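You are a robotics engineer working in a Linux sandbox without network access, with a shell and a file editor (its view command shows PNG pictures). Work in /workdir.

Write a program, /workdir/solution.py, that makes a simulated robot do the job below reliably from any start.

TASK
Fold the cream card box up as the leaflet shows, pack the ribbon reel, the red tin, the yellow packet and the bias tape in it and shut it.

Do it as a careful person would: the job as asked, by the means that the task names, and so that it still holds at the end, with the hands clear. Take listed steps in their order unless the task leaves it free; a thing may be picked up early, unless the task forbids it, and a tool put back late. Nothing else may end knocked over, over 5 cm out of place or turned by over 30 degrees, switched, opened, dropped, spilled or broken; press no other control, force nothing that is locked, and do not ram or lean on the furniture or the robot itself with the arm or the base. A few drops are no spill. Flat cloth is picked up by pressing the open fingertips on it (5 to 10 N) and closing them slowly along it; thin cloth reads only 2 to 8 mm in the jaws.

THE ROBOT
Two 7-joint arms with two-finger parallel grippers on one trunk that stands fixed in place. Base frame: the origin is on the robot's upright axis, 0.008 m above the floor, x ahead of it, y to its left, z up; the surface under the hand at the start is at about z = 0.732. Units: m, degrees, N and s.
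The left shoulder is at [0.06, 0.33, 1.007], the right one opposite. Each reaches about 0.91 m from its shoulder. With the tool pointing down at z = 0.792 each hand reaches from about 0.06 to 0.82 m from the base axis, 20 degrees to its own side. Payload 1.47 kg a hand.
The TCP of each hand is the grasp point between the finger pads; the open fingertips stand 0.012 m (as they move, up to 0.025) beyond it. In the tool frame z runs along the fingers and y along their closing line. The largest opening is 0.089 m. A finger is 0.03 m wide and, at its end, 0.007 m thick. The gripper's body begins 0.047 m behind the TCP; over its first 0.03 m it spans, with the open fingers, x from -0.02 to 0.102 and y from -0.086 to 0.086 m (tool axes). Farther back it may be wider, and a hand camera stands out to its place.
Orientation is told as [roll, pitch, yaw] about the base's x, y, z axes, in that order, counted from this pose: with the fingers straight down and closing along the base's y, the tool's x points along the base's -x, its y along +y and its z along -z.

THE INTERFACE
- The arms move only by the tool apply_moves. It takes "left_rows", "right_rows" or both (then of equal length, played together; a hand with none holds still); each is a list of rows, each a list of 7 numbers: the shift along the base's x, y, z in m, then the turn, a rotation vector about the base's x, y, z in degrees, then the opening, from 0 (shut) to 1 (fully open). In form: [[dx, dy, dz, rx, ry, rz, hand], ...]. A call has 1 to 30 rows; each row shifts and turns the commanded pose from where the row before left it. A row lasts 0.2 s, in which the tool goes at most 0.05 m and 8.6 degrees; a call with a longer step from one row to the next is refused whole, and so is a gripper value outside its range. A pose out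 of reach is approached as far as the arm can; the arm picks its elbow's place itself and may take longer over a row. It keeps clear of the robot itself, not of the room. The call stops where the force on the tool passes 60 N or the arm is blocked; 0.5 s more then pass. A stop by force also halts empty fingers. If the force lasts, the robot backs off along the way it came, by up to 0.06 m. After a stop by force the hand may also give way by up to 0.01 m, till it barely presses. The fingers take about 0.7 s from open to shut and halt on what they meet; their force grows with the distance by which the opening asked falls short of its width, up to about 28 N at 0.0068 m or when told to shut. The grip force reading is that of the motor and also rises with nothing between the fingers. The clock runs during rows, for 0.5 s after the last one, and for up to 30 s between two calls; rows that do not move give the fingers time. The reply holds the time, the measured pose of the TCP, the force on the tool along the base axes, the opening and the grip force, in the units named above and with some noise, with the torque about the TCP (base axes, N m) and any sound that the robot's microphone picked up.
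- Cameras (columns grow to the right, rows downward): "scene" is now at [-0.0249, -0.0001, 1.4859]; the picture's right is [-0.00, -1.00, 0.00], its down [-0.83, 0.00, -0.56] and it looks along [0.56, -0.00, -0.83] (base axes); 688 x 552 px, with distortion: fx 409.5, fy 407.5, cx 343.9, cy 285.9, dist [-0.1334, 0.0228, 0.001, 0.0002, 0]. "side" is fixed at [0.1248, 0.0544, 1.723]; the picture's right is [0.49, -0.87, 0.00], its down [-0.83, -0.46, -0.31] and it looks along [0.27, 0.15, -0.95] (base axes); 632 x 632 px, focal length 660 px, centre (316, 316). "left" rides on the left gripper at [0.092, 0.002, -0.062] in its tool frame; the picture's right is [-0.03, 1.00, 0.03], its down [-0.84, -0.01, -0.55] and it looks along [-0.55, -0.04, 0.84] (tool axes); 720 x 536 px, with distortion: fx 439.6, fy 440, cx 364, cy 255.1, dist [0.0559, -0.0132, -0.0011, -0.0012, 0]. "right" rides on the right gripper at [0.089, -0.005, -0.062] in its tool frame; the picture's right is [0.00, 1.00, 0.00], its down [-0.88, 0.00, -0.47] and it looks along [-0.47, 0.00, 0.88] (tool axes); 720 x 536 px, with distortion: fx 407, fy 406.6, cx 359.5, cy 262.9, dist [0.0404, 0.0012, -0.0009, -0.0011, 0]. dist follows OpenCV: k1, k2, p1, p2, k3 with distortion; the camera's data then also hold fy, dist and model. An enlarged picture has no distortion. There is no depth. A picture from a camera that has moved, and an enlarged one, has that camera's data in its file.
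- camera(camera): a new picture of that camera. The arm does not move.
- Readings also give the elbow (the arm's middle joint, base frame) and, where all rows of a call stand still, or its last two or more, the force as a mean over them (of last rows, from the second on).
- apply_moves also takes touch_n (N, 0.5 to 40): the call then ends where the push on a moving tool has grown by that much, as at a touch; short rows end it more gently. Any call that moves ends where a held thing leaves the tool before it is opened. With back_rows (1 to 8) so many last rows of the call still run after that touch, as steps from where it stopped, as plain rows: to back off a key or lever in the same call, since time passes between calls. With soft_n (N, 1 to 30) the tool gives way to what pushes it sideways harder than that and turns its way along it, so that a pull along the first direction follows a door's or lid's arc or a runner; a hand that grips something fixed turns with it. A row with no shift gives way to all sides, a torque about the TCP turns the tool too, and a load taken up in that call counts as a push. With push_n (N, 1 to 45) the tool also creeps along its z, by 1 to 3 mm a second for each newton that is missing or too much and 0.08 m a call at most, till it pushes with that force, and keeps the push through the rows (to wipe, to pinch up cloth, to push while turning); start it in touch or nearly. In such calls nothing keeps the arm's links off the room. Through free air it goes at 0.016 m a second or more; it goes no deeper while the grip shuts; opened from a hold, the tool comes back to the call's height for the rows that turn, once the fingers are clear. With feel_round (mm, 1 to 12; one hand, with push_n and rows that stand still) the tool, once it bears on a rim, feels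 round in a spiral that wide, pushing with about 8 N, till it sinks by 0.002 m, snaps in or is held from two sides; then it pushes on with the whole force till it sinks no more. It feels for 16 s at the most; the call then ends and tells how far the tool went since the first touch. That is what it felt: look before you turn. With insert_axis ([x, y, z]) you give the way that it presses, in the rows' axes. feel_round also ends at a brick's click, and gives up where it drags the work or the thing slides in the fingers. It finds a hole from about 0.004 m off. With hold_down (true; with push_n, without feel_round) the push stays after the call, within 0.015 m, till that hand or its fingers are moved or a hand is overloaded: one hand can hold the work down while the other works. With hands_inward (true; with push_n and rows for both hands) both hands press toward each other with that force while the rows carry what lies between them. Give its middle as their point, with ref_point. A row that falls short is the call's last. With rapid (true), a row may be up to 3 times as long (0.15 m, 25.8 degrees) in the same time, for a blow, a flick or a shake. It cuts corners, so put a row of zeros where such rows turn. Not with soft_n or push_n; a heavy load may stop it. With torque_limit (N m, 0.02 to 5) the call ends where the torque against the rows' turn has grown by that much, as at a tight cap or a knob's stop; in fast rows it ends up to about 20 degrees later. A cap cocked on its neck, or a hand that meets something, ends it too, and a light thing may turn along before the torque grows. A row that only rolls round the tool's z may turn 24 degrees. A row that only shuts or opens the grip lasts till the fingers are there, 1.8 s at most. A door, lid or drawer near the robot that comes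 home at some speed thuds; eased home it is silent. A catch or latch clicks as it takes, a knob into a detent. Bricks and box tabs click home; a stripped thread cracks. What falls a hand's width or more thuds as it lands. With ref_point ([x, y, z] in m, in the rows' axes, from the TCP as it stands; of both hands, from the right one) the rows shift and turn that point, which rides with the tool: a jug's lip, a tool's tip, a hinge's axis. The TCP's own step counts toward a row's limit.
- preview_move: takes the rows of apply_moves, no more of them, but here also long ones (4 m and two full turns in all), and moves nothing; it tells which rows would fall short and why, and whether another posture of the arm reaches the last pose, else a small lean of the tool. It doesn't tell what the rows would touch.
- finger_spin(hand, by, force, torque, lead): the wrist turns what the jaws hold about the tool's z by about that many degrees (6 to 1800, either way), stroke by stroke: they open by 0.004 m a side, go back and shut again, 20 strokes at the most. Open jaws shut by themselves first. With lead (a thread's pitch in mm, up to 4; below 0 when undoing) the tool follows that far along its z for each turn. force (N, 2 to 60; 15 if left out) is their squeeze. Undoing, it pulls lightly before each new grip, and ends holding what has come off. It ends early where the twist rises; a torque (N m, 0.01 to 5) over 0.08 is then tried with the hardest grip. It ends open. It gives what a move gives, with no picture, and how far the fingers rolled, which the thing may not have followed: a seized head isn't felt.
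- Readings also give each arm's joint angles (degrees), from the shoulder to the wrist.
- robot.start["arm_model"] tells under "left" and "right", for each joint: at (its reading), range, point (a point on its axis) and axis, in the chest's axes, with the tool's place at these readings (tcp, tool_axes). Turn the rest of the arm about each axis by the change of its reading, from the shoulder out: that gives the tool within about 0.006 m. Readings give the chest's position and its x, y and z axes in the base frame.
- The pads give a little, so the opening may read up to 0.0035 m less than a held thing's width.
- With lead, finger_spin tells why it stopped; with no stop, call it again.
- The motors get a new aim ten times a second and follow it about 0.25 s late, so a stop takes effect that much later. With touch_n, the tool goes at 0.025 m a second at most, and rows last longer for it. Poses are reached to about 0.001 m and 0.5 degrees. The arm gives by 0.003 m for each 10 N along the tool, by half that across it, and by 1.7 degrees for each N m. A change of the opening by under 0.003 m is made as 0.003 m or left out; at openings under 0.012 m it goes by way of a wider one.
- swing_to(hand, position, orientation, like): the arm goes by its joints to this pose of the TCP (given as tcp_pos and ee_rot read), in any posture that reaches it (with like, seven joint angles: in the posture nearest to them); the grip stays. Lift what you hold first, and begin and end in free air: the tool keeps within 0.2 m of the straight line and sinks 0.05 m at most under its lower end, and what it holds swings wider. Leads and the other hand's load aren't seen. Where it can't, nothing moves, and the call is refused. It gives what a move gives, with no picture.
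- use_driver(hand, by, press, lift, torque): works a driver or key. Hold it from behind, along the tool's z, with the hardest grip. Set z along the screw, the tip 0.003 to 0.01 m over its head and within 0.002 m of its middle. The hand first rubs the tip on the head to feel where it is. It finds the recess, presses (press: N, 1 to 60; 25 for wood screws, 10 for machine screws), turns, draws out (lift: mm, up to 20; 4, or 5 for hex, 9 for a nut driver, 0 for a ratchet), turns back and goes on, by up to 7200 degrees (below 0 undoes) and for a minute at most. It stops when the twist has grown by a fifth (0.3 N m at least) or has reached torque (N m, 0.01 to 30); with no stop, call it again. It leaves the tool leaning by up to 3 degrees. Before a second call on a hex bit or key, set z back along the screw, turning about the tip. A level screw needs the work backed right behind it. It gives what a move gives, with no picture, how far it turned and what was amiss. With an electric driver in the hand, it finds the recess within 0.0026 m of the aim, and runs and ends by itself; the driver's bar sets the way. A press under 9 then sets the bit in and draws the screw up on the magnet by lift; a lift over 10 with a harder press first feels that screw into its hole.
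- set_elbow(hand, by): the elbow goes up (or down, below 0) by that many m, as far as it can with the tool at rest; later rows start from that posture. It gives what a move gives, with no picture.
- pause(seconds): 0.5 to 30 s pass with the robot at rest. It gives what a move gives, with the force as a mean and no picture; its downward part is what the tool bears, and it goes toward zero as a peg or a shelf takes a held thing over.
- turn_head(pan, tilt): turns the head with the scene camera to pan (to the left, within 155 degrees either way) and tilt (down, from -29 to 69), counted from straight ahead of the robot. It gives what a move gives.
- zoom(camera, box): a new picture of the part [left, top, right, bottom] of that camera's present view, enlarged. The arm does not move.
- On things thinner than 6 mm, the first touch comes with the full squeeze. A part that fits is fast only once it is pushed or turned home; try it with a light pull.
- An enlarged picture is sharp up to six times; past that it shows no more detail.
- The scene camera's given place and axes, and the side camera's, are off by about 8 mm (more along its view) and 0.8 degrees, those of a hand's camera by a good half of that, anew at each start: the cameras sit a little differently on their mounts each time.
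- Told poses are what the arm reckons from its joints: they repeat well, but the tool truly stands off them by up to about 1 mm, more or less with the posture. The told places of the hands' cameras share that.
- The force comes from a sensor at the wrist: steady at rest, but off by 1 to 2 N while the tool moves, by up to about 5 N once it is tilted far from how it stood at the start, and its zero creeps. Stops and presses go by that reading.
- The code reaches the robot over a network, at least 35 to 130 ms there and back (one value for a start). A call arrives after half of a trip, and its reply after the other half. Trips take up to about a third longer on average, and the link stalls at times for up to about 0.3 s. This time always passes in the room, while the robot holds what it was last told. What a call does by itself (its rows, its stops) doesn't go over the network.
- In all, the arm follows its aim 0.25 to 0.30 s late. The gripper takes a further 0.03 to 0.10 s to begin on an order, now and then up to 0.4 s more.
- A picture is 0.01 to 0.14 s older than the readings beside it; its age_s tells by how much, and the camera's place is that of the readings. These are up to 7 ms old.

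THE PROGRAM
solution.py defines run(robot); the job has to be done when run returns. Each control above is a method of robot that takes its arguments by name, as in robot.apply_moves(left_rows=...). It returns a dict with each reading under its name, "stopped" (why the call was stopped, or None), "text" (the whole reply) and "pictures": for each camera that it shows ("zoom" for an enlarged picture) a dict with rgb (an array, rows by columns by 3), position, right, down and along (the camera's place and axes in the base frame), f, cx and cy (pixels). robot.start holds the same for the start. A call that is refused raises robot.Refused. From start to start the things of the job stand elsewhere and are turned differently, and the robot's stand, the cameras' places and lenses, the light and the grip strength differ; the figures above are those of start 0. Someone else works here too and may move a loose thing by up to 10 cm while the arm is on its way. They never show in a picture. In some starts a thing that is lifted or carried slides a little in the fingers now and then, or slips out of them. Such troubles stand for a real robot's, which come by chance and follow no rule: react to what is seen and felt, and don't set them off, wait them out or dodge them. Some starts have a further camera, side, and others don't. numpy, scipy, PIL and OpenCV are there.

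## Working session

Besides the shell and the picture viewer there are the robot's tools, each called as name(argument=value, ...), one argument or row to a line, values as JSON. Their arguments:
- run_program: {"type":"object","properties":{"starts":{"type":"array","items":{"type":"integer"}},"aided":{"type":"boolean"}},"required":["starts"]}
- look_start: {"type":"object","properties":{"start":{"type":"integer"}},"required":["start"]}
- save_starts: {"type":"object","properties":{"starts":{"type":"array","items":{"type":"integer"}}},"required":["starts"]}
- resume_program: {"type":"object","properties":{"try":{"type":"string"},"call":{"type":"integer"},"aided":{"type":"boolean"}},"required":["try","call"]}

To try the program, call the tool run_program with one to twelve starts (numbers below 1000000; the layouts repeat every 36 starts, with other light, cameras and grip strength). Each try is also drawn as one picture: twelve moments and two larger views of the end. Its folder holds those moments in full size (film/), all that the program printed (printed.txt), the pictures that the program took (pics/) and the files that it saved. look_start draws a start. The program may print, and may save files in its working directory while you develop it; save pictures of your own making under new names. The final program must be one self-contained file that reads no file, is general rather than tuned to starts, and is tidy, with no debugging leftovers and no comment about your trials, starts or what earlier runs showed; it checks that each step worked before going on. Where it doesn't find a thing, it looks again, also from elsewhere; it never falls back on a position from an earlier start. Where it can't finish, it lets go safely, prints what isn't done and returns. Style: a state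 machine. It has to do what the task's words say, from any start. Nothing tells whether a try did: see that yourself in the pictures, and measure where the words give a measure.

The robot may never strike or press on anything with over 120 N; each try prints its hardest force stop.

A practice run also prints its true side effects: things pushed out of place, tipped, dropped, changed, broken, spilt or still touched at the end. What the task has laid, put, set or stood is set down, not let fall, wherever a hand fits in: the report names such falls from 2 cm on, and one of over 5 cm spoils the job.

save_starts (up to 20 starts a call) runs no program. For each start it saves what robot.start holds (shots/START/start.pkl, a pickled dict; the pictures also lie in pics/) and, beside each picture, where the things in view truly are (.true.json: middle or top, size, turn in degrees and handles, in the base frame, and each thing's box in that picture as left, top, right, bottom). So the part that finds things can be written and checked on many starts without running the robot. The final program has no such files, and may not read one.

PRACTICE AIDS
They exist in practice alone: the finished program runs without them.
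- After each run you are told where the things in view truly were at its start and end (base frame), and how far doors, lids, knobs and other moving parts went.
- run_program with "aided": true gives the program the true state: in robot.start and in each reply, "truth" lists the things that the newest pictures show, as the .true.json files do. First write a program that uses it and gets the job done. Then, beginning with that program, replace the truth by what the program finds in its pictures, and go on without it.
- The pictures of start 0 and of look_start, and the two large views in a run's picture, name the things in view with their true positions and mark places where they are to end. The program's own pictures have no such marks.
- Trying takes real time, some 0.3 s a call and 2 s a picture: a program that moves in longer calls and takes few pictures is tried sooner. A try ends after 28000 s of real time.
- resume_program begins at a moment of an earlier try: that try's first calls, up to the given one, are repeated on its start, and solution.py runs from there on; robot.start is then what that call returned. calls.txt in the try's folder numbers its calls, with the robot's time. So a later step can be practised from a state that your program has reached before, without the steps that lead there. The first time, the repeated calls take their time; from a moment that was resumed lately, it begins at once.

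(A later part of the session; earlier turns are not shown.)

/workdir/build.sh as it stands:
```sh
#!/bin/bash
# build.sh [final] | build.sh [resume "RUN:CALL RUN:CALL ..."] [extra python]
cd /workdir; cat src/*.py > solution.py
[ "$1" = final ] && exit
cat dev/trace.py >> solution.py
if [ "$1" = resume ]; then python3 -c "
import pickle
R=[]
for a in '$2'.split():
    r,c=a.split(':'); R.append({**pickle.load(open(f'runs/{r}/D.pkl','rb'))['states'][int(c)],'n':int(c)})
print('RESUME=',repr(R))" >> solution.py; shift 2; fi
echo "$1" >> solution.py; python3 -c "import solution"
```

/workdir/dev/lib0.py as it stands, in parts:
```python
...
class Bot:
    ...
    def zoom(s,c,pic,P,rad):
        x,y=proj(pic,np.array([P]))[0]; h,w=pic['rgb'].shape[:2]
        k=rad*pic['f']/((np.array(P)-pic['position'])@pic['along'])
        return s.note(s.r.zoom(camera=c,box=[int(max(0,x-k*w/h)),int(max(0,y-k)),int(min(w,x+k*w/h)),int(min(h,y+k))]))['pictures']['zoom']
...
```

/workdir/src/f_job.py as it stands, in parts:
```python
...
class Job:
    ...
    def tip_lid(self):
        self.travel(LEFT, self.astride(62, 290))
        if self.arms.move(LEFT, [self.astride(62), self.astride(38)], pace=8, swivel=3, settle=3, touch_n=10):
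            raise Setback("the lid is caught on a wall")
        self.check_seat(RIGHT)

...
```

```bash
cd /workdir && cat dev/trace.py | head -120; cat > solution.py <<'E'
import numpy as np
def run(robot):
    s=robot.start
    print(s['text'][:1500])
    for c in ('scene','left','right'):
        r=robot.camera(camera=c)
        for t in r.get('truth',[]):
            print(c,{k:v for k,v in t.items() if k in('name','middle','turn','turned','turned_to','angle','turn_deg','yaw')} if isinstance(t,dict) else t)
    r=robot.zoom(camera='scene',box=[220,160,460,350])
E
```

```text
# ======== development tracing (not part of the final program)
import sys, pickle, traceback, time
np.set_printoptions(precision=1, suppress=True, linewidth=200)
_NAMES=dict(zip(['right side','left side','right front ear','left front ear','right back ear','left back ear','front wall','wall top','inner wall','back wall','lid','right lid wing','left lid wing','lid flap'],'Sr Sl EFr EFl EBr EBl F T I B L Wr Wl Fl'.split()))
_T={}; _prev={}; _V=[]; _job=[None]; _n=[0]
def _f(a,p=0): return ','.join('%.*f'%(p,x) for x in a)
_call=Arms.call
def _traced(self,control,**kw):
    r=_call(self,control,**kw); _n[0]+=1; job=_job[0]
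    tr=r.get('truth') or []
    for t in tr if isinstance(tr,list) else tr['things']: _T[t['name']]=t
    st=[f for f in traceback.extract_stack()[:-1] if f.name not in('move','move_both','<listcomp>','play','view')]
    o='%d %s:%d %s'%(_n[0],st[-1].name,st[-1].lineno,'' if control=='apply_moves' else control)
    for h in HANDS:
        if h+'_rows' in kw or control=='pause':
            p=self.pose(h); o+=' %s(%s) w%.1f F(%s)'%(h[0],_f(job.box.local(p.position+p.axes[:,2]*tip_length(p.opening)),1),p.opening,_f(job.force(h),1))
            if self.grip(h)>1 and 20<p.opening<85: o+=' g%.1f'%self.grip(h)
    for n,k in _NAMES.items():
        t=_T.get('cream card box '+n)
        if t and abs(t['now']-_prev.get(k,0))>FINE: o+=' %s=%.*f'%(k,FINE<1,t['now']); _prev[k]=t['now']
    t=_T.get('cream card box')
    if t:
        e=np.r_[job.box.local(1000*np.array(t['centre']))[:2],wrap(t['yaw']-job.box.yaw,180),t['tilt']]
        if abs(e-_prev.get('e',0)).max()>.9: o+=' box(%s)'%_f(e,1); _prev['e']=e
    for l in r['text'].split('\n'):
        if l.startswith(('stopped','heard')) or 'out of reach' in l: o+=' !touch' if 'as much as' in l else ' !!'+l[:140]
    print(o)
    for k,p in (r.get('pictures') or {}).items():
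        _V.append(dict(n=_n[0],cam=kw['camera'],pic={**p,'rgb':cv2.imencode('.png',p['rgb'])[1]},truth=dict(_T),box=tuple(job.box),folds=dict(job.bench.folds),where=[f.name for f in st[-4:]]))
    return r
Arms.call=_traced
def _spy(name,fmt):
    g=globals()[name]
    def w(*a,**k):
        r=g(*a,**k); print('  #',name,fmt(r)); return r
    globals()[name]=w
def _sb(r):
    t=_T.get('cream card box'); e=' err(%s)'%_f(np.r_[r.box.local(1000*np.array(t['centre']))[:2],wrap(t['yaw']-r.box.yaw,180)],1) if t else ''
    return '%s n%d share %.2f doubt %.1f%s'%(_f(r.box,1),len(r.match.points),r.match.share,r.doubt,e)
_spy('sight_box',_sb); _spy('calibrate',lambda r:_f([*r[0],r[1]],2)); _spy('choose_place',_f); _mf=measure_fold; _spy('measure_fold',lambda r:'%d'%r)
_cl=Bench.check_lid
def _check_lid(self):
    try: _cl(self)
    finally: print('  # lid',self.folds['back'],self.folds['lid'])
Bench.check_lid=_check_lid
_mi=Bench.measure_items
def _measure(self,view):
    seen=_mi(self,view); o=''
    for n in seen:
        it=self.items[n]; t=_T.get(n); o+=' %s(%s|%.0fx%.0f%s)'%(n.split()[1],_f(self.box.local(it.centre)[:2]),it.length,it.width,' e%.0f'%span(it.centre-1000*np.array(t['centre'])) if t else '')
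    print('  # items',o); return seen
Bench.measure_items=_measure
for _s in list(State)[:-1]:
    def _mk(name):
        g=getattr(Job,name)
        def w(self): print('==',name,'call',_n[0],'t',self.arms.readings['time_s']); _save(self,name); return g(self)
        return w
    setattr(Job,_s.name.lower(),_mk(_s.name.lower()))
_S={}
def _save(job,name):
    b=job.bench
    _S[_n[0]]=dict(state=name,box=tuple(map(float,b.box)),folds=dict(b.folds),items={n:(i.centre.tolist(),*map(float,i[2:])) for n,i in b.items.items()},cams={k:(c.mount.tolist(),None if c.white is None else c.white.tolist(),None if c.white is None else float(c.table_blue)) for k,c in b.cameras.items()},
        room=None if b.room is None else cv2.imencode('.png',(b.room>0).astype(np.uint8))[1].tobytes(),aim={h:[np.array(x).tolist() for x in p] for h,p in job.arms.aim.items()},seats={h:[np.array(x).tolist() for x in p] for h,p in job.seats.items()})
RESUME=None; STOP=None; FINE=1.5
def run(robot):
    sys.stdout=open('log.txt','w',buffering=1)
    job=_job[0]=Job(robot); state=State.SURVEY
    if RESUME:
        R=min(RESUME,key=lambda R:sum(span(np.array(R['aim'][h][0])-job.arms.pose(h).position) for h in HANDS)); b=job.bench; state=State[R['state'].upper()]; b.box=Frame(*R['box']); b.folds=R['folds']; _n[0]=R['n']
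        b.items={n:Item(n,np.array(v[0]),*v[1:]) for n,v in R['items'].items()}
        for k,(m,w,t) in R['cams'].items():
            c=b.cameras[k]=Camera(1); c.mount=np.array(m); c.white=np.array(w,np.float32); c.table_blue=t
        b.room=WORKSPACE.distance(cv2.imdecode(np.frombuffer(R['room'],np.uint8),0)==0)
        P=lambda v:Pose(np.array(v[0]),v[1],np.array(v[2]),v[3])
        job.arms.aim={h:P(v) for h,v in R['aim'].items()}; job.seats={h:P(v) for h,v in R['seats'].items()}
    if STOP: setattr(Job,STOP,lambda self:State.DONE)
    job.state=state
    try: job.run()
    except Exception: traceback.print_exc(file=sys.stdout)
    print('END',' '.join('%s=%.0f'%(k,_T['cream card box '+n]['now']) for n,k in _NAMES.items() if 'cream card box '+n in _T))
    pickle.dump(dict(views=_V,states=_S),open('D.pkl','wb'))
def ONCE():
    def r(self,state): raise RuntimeError('no retry')
    Job.recover=r
def FAIL(name,times=1):
    g=getattr(Job,name); k=[0]
    def w(self,*a):
        k[0]+=1
        if k[0]<=times: raise Setback('forced')
        return g(self,*a)
    setattr(Job,name,w)
```

resume_program(
  try="117_start1031",
  call=360,
  aided=true,
)

```text
start 1031: the program ran to its end; ended at 743 s after 4 calls; force stops 0; side effects: notions box roll is still touched; notions box lid is still touched; picture: runs/120_start1031/film.png
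truly, at the start (base frame, m): cream card box middle [0.485, 0.16, 0.75], turned -13.0 degrees; ribbon reel middle [0.304, -0.022, 0.758], turned 5.0 degrees; cream card box inside top [0.485, 0.162, 0.752], turned -13.0 degrees; red tin middle [0.402, -0.086, 0.758], turned -107.0 degrees; yellow packet middle [0.536, -0.078, 0.757], turned 168.0 degrees; bias tape middle [0.442, -0.169, 0.758], turned 171.0 degrees; cream card box inner wall middle [0.446, -0.003, 0.75], turned to -0.0 degrees (shut 90.0, open 0.0); cream card box left side middle [0.375, 0.186, 0.75], turned to -0.0 degrees (shut 90.0, open 0.0); cream card box left back ear middle [0.4, 0.291, 0.75], turned to 0.0 degrees (shut 90.0, open 0.0); cream card box wall top middle [0.453, 0.026, 0.75], turned to -0.0 degrees (shut 90.0, open 0.0); cream card box back wall middle [0.51, 0.265, 0.75], turned to -0.0 degrees (shut 90.0, open 0.0); cream card box left front ear middle [0.35, 0.081, 0.75], turned to -0.0 degrees (shut 90.0, open 0.0); cream card box front wall middle [0.46, 0.055, 0.75], turned to -0.0 degrees (shut 90.0, open 0.0); cream card box right front ear middle [0.57, 0.029, 0.75], turned to -0.0 degrees (shut 90.0, open 0.0); cream card box left lid wing middle [0.435, 0.392, 0.75], turned to 0.0 degrees (shut 90.0, open 0.0); cream card box lid middle [0.534, 0.366, 0.75], turned to 0.0 degrees (shut 90.0, open 0.0)
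truly, at the end (base frame, m): cream card box middle [0.509, -0.033, 0.75], turned 23.0 degrees; ribbon reel middle [0.526, 0.011, 0.761], turned -17.0 degrees; cream card box inside top [0.508, -0.031, 0.752], turned 23.0 degrees; red tin middle [0.462, -0.014, 0.761], turned -9.0 degrees; yellow packet middle [0.555, -0.046, 0.76], turned 113.0 degrees; bias tape middle [0.484, -0.071, 0.761], turned 113.0 degrees; cream card box wall top middle [0.539, -0.105, 0.804], turned to 82.4 degrees (shut 90.0, open 0.0); cream card box lid middle [0.498, -0.008, 0.85], turned to 57.2 degrees (shut 90.0, open 0.0); cream card box inner wall middle [0.538, -0.102, 0.778], turned to 96.8 degrees (shut 90.0, open 0.0); cream card box front wall middle [0.541, -0.108, 0.777], turned to 89.5 degrees (shut 90.0, open 0.0); cream card box back wall middle [0.476, 0.045, 0.777], turned to 84.6 degrees (shut 90.0, open 0.0); cream card box lid flap middle [0.53, -0.084, 0.894], turned to 47.6 degrees (shut 90.0, open 0.0); cream card box left front ear middle [0.487, -0.127, 0.776], turned to 89.6 degrees (shut 90.0, open 0.0); cream card box left back ear middle [0.426, 0.016, 0.776], turned to 93.4 degrees (shut 90.0, open 0.0); cream card box right front ear middle [0.592, -0.083, 0.777], turned to 89.6 degrees (shut 90.0, open 0.0); cream card box right back ear middle [0.531, 0.06, 0.777], turned to 92.8 degrees (shut 90.0, open 0.0)
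truly, parts that move: cream card box inner wall turns from 90 (shut) to 0 (open) degrees: -0 at the start, -0 to 132 on the way, 96.8 at the end; cream card box left side turns from 90 (shut) to 0 (open) degrees: -0 at the start, -0 to 150.7 on the way, 90.3 at the end; cream card box left back ear turns from 90 (shut) to 0 (open) degrees: 0 at the start, -43.9 to 172 on the way, 93.4 at the end; cream card box wall top turns from 90 (shut) to 0 (open) degrees: -0 at the start, -0 to 85.6 on the way, 82.4 at the end; cream card box back wall turns from 90 (shut) to 0 (open) degrees: -0 at the start, -0.1 to 84.6 on the way, 84.6 at the end; cream card box left front ear turns from 90 (shut) to 0 (open) degrees: -0 at the start, -43.9 to 170.6 on the way, 89.6 at the end; cream card box front wall turns from 90 (shut) to 0 (open) degrees: -0 at the start, -0 to 90.7 on the way, 89.5 at the end; cream card box right front ear turns from 90 (shut) to 0 (open) degrees: -0 at the start, -33.4 to 172 on the way, 89.6 at the end
1.2453]
left joints allow a turn about the tool's z of: [140.0, -200.0]
chest position: [-0.0001, 0.0001, 1.0069]
chest axes: [[1.0, 0.0, 0.0001], [0.0, 1.0, 0.0], [-0.0001, 0.0, 1.0]]
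head pan, tilt: [4.1, 59.0]
stopped in row 5 (left hand): the force on the tool changed by as much as was asked; the commanded pose now lies on the row's line, as far along as the tool got
scene {'name': 'cream card box', 'yaw': 23.0}
scene {'name': 'ribbon reel', 'yaw': -17.0}
scene {'name': 'cream card box inside', 'yaw': 23.0}
scene {'name': 'red tin', 'yaw': -9.0}
scene {'name': 'yellow packet', 'yaw': 113.0}
scene {'name': 'bias tape', 'yaw': 113.0}
scene {'name': 'cream card box wall top'}
scene {'name': 'cream card box lid'}
scene {'name': 'cream card box inner wall'}
scene {'name': 'cream card box front wall'}
scene {'name': 'cream card box back wall'}
scene {'name': 'cream card box lid flap'}
scene {'name': 'cream card box left front ear'}
scene {'name': 'cream card box left back ear'}
scene {'name': 'cream card box right front ear'}
scene {'name': 'cream card box right back ear'}
left {'name': 'cream card box', 'yaw': 23.0}
left {'name': 'ribbon reel', 'yaw': -17.0}
left {'name': 'cream card box inside', 'yaw': 23.0}
left {'name': 'red tin', 'yaw': -9.0}
left {'name': 'yellow packet', 'yaw': 113.0}
left {'name': 'bias tape', 'yaw': 113.0}
left {'name': 'cream card box wall top'}
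left {'name': 'cream card box lid'}
left {'name': 'cream card box inner wall'}
left {'name': 'cream card box front wall'}
left {'name': 'cream card box back wall'}
left {'name': 'cream card box lid flap'}
left {'name': 'cream card box left front ear'}
left {'name': 'cream card box left back ear'}
left {'name': 'cream card box right front ear'}
left {'name': 'cream card box right back ear'}
right {'name': 'cream card box', 'yaw': 23.0}
right {'name': 'ribbon reel', 'yaw': -17.0}
right {'name': 'cream card box inside', 'yaw': 23.0}
right {'name': 'red tin', 'yaw': -9.0}
right {'name': 'yellow packet', 'yaw': 113.0}
right {'name': 'bias tape', 'yaw': 113.0}
right {'name': 'cream card box wall top'}
right {'name': 'cream card box lid'}
right {'name': 'cream card box inner wall'}
right {'name': 'cream card box front wall'}
right {'name': 'cream card box back wall'}
right {'name': 'cream card box lid flap'}
right {'name': 'cream card box left front ear'}
right {'name': 'cream card box left back ear'}
right {'name': 'cream card box right front ear'}
right {'name': 'cream card box right back ear'}
```

```bash
cd /workdir && cp bak/final_v1.py solution.py; head -30 runs/120_start1031/printed.txt | cut -c1-200; ls runs/120_start1031/pics | tail; cat mont.py
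```

```text
time_s: 742.1
left_tcp_pos: [0.4825, 0.0261, 0.8356]
left_ee_rot: [40.5, 0.0, -157.0]
left_force: [-1.5, 1.1, 1.5]
left_torque: [-0.04, -0.07, 0.04]
left_width: 0.0893
left_grasp_force: 0.6
left_joint angles: [47.8, 12.4, -14.5, 133.0, 92.8, 23.5, -27.8]
left_elbow: [0.1451, 0.256, 1.282]
right_tcp_pos: [0.5377, -0.109, 0.8335]
right_ee_rot: [-1.3, -37.7, 113.9]
right_force: [-1.7, -1.0, 1.9]
right_torque: [-0.01, -0.11, -0.08]
right_width: 0.0
right_grasp_force: 22.0
right_joint angles: [-1.0, 26.9, 14.0, 109.6, 37.3, 57.6, 54.3]
right_elbow: [0.2381, -0.3197, 1.2453]
left joints allow a turn about the tool's z of: [140.0, -200.0]
chest position: [-0.0001, 0.0001, 1.0069]
chest axes: [[1.0, 0.0, 0.0001], [0.0, 1.0, 0.0], [-0.0001, 0.0, 1.0]]
head pan, tilt: [4.1, 59.0]
stopped in row 5 (left hand): the force on the tool changed by as much as was asked; the commanded pose now lies on the row's line, as far along as the tool got
scene {'name': 'cream card box', 'yaw': 23.0}
scene {'name': 'ribbon reel', 'yaw': -17.0}
scene {'name': 'cream card box inside', 'yaw': 23.0}
scene {'name': 'red tin', 'yaw': -9.0}
scene {'name': 'yellow packet', 'yaw': 113.0}
scene {'name': 'bias tape', 'yaw': 113.0}
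scene {'name': 'cream card box wall top'}
scene {'name': 'cream card box lid'}
413_scene.json
413_scene.png
414_left.json
414_left.png
415_right.json
415_right.png
416_zoom.json
416_zoom.png
import sys
from PIL import Image, ImageDraw
def mont(files,out,cols=2,w=None):
    ims=[Image.open(f).convert('RGB') for f in files]
    if w: ims=[i.resize((w,int(i.height*w/i.width)),Image.LANCZOS) for i in ims]
    W=max(i.width for i in ims);H=max(i.height for i in ims)
    M=Image.new('RGB',(W*cols,H*((len(ims)+cols-1)//cols)))
    for k,i in enumerate(ims):
        ImageDraw.Draw(i).text((3,3),files[k].split('/')[-1],fill=(255,0,0))
        M.paste(i,((k%cols)*W,(k//cols)*H))
    M.save(out)
if __name__=='__main__':
    mont(sys.argv[4:],sys.argv[1],int(sys.argv[2]),int(sys.argv[3]) or None)
```

```bash
cd /workdir && P=runs/120_start1031/pics; python3 mont.py m.png 2 680 $P/414_left.png $P/415_right.png $P/416_zoom.png $P/413_scene.png; grep -n "def back_wall" -A95 src/f_job.py; grep -n "def check_lid" -A25 src/e_eyes.py
```

```text
419:    def back_wall(self):
420-        """The back wall and the lid spring back far enough to leave room for packing."""
421-        self.bench.locate(RIGHT, -130)
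422-        self.hold(RIGHT, -31, 24, 18, CARD)
423-        self.brace(RIGHT, 36 * UP)
424-        if self.bench.folds.get("back", 0) < 15:
425-            self.pull_lid()
426-        self.push_lid()
427-        self.withdraw(RIGHT, -100)
428-        self.bench.check_lid()
429-        return State.PACK
430-
431-    def pull_lid(self):
432-        """Pinch the flap and lift it with the lid drawn taut, so that it is the back wall's crease that gives."""
433-        def at(angle, flap, opening, pull=0):
434-            radial = np.array([0, cos(angle), sin(angle)])
435-            tip = Tip(self.box, 0, opening, max(0, angle - 45) * heading(-90))
436-            return self.against(LEFT, tip.at((0, 81.6, 45 * sin(flap) - 26) + 206 * radial), -pull * radial)
437-
438-        self.travel(LEFT, at(0, 45, OPEN))
439-        self.arms.move(LEFT, [at(0, flap, 90 * cos(flap)) for flap in range(36, 91, 6)], settle=3)
440-        if self.arms.pose(LEFT).opening < PINCHED:
441-            raise Setback("the flap is not in the fingers")
442-        self.arms.move(LEFT, [at(angle, 90, SHUT, 4) for angle in range(0, 67, 3)], settle=5)
443-        self.arms.move(LEFT, [at(angle, 90, SHUT) for angle in range(65, 29, -5)], settle=2)
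444-        self.arms.move(LEFT, [at(30, 90, 50)], settle=3)
445-        self.bench.folds["back"] = 20
446-        self.arms.rise(LEFT, self.box.z + 210)
447-
448-    def push_lid(self):
449-        """Push the lid from behind till the back wall stands, and then some way over."""
450-        def at(radius, angle):
451-            tip = Tip(self.box, FACING[LEFT], SHUT, 29 * heading(90))
452-            return tip.at((0, 96 + radius * cos(angle), radius * sin(angle) - 7))
453-
454-        self.arms.travel(LEFT, at(240, 12), self.box.z + 210)
455-        self.arms.move(LEFT, [at(180, angle) for angle in range(15, 91, 5)] + [at(172, 114)], pace=12, settle=10)
456-        self.bench.folds.update(back=42, lid=14)
457-        self.arms.move(LEFT, [at(175, 70), at(220, 40)], pace=15)
458-
459-    # ------------------------------------------------------------ moving the box
460-
461-    def make_room(self, *stages):
462-        """Choose the box's place for the first stage, and park the items that are in its way."""
463-        bench, moves, start = self.bench, [], self.box
464-        for stage in stages:
465-            place = choose_place(stage, start, bench.room, bench.items.values())
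466-            moves.append((stage, start, place))
467-            start = place
468-        clear = np.min([clearance(*move, WORKSPACE.xy) for move in moves], axis=0)
469-        for name in SLOTS:
470-            item = bench.items[name]
471-            if clearance(*moves[0], item.centre) < item.length / 2 + 5:
472-                self.arms.stand_aside(LEFT)
473-                self.park(name, self.pick(name), clear)
474-        return moves[0][2]
475-
476-    def way_to(self, place):
477-        steps = max(span(np.subtract(place, self.box)) / 8, abs(place.yaw - self.box.yaw) / 2, 1)
478-        return [self.box.toward(place, share) for share in np.linspace(0, 1, int(steps) + 2)[1:]]
479-
480-    def check_place(self, place):
481-        if span(np.subtract(place, self.box)) > 15 or abs(place.yaw - self.box.yaw) > 5:
482-            raise Setback("the box did not follow the hand")
483-
484-    def carry_blank(self, place):
485-        """Clamp the flat blank lightly between a pad of each hand, edge to edge, and slide it."""
486-        edges = {LEFT: np.array([-123, 138.1, 0]), RIGHT: np.array([-83, -192.2, 0])}
487-        outward = {hand: heading(FACING[hand]) for hand in HANDS}
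488-        pads = {hand: Tip(self.box, 0, OPEN, 3 * outward[hand], -OPEN / 2 * outward[hand][1]) for hand in HANDS}
489-
490-        def play(steps, **options):
491-            self.arms.move_both({hand: [
492-                self.arms.against(hand, pads[hand].at(edges[hand] + gap * outward[hand] + height * UP, frame=box),
493-                                  box.vector(push * outward[hand] + support * UP))
494-                for box, gap, height, push, support in steps] for hand in HANDS}, **options)
495-
496-        for hand in HANDS:
497-            self.travel(hand, pads[hand].at(edges[hand] + 5 * outward[hand] + 6 * UP))
498-        play([(self.box, 5, 0, 0, 4)] * 3 + [(self.box, 2, 0, 1, 3), (self.box, -0.5, 0, 6, 3)], pace=3, settle=3)
499-        for lift in (1.2, 1):
500-            edges = {hand: pads[hand].where(self.arms.pose(hand)) for hand in HANDS}
501-            play([(self.box, 0, lift, 5.5, 0)], settle=3)
502-        way = self.way_to(place)
503-        for first in range(0, len(way), 6):
504-            if min(self.force(hand) @ outward[hand] for hand in HANDS) < 1.5:
505-                raise Setback("the blank is not between the pads")
506-            play([(box, 0, 0.5, 5.5, 0) for box in way[first:first + 6]], settle=2)
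507-            self.bench.box = way[first:first + 6][-1]
508-        play([(place, 0, 0.5, 0, 0), (place, 4, 0.5, 0, 0), (place, 5, 12, 0, 0)], pace=4)
509-
510-    def draw_tray(self, place):
511-        """Take the tray by its front wall and slide it."""
512-        tip, grip = Tip(self.box, 0, 6), (0, -78, 35)
513-        self.travel(RIGHT, tip.at(grip, opening=40))
514-        self.arms.move(RIGHT, [tip.at(grip)], settle=4)
122:    def check_lid(self):
123-        """See from the head that the back wall and the lid have stayed up."""
124-        scene = self.overview()
125-        self.folds = max(({**self.folds, "back": angle, "lid": angle / 3} for angle in range(0, 71, 3)),
126-                         key=lambda folds: scene.match(self.box, folds, 3).share)
127-        if self.folds["back"] < 33:
128-            raise Setback("the lid fell back")
129-
130-    def find_again(self):
131-        """Look for the box from the head, with both hands out of the way."""
132-        scene = self.overview()
133-        box, match, _ = sight_box(scene, self.box, self.folds, 200, 60)
134-        if match.share > 0.2:
135-            self.box = box
136-
137-    def in_box(self, item):
138-        return outside([(85, -80, 80)], self.box, item.centre) == 0
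139-
140-    def measure_items(self, view):
141-        """Update the items that show whole near where they were; give their names."""
142-        seen = []
143-        for name, known in self.items.items():
144-            grid = Grid(known.centre, 150, 1)
145-            item = find_item(view, name, self.box.z + CARD * self.in_box(known), grid,
146-                             WORKSPACE.read(self.room, grid.xy) > -5)
147-            if item and item.whole and view.shows(item.centre + UP * ITEM_HEIGHT, item.length / 2 + 4):
```

View /workdir/m.png

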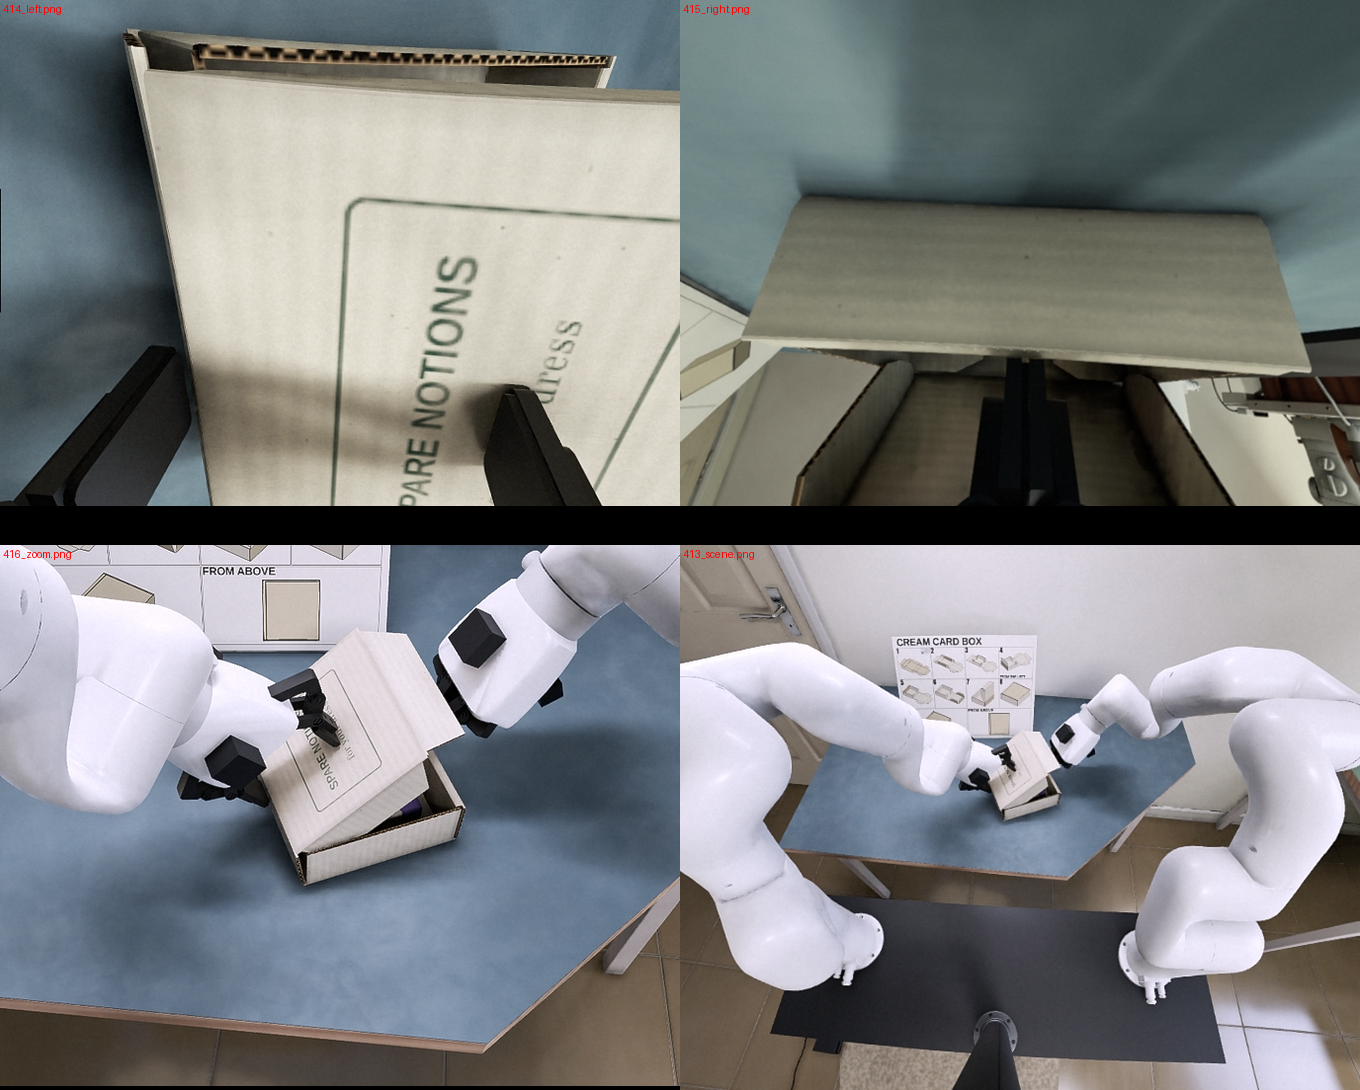

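```bash
cd /workdir && sed -i 's/the lid is caught on a wall/the lid met something on its way down/' src/f_job.py && ./build.sh final && python3 -c "import solution" && awk 'length>120' solution.py | wc -l && wc -l solution.py && md5sum solution.py && cp solution.py bak/final_v2.py && rm -rf bak/src121 && cp -r src bak/src121; diff bak/final_v1.py solution.py; grep -nE "open\(|pickle|truth|imwrite|\.save|debug|trial|start [0-9]" solution.py; python3 -m pyflakes solution.py 2>&1 | head
```

```text
0
1660 solution.py
1ee35be75a4bede811b100cd8a269bf5  solution.py
1010a1011
>         self.placed = set()
1021a1023,1027
>     @property
>     def make_do(self):
>         """When packing has gone wrong often, an item may lie anywhere in the box, also on another."""
>         return self.setbacks[State.PACK] > 4
> 
1536c1542
<         if self.arms.pose(RIGHT).position[2] > goal.position[2] + 13:
---
>         if self.arms.pose(RIGHT).position[2] > goal.position[2] + (25 if self.make_do else 13):
1565c1571,1573
<         """Whether an item lies in the box, clear of where the wings and the flap will go."""
---
>         """Whether an item was set down in the box and lies clear of where the wings and the flap will go."""
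>         if name not in self.placed and not self.make_do:
>             return False
1579a1588
>         self.placed.discard(name)
1584a1594
>             self.placed.add(name)
1623c1633
<             raise Setback("the lid is caught on a wall")
---
>             raise Setback("the lid met something on its way down")
python3.13: No module named pyflakes
```

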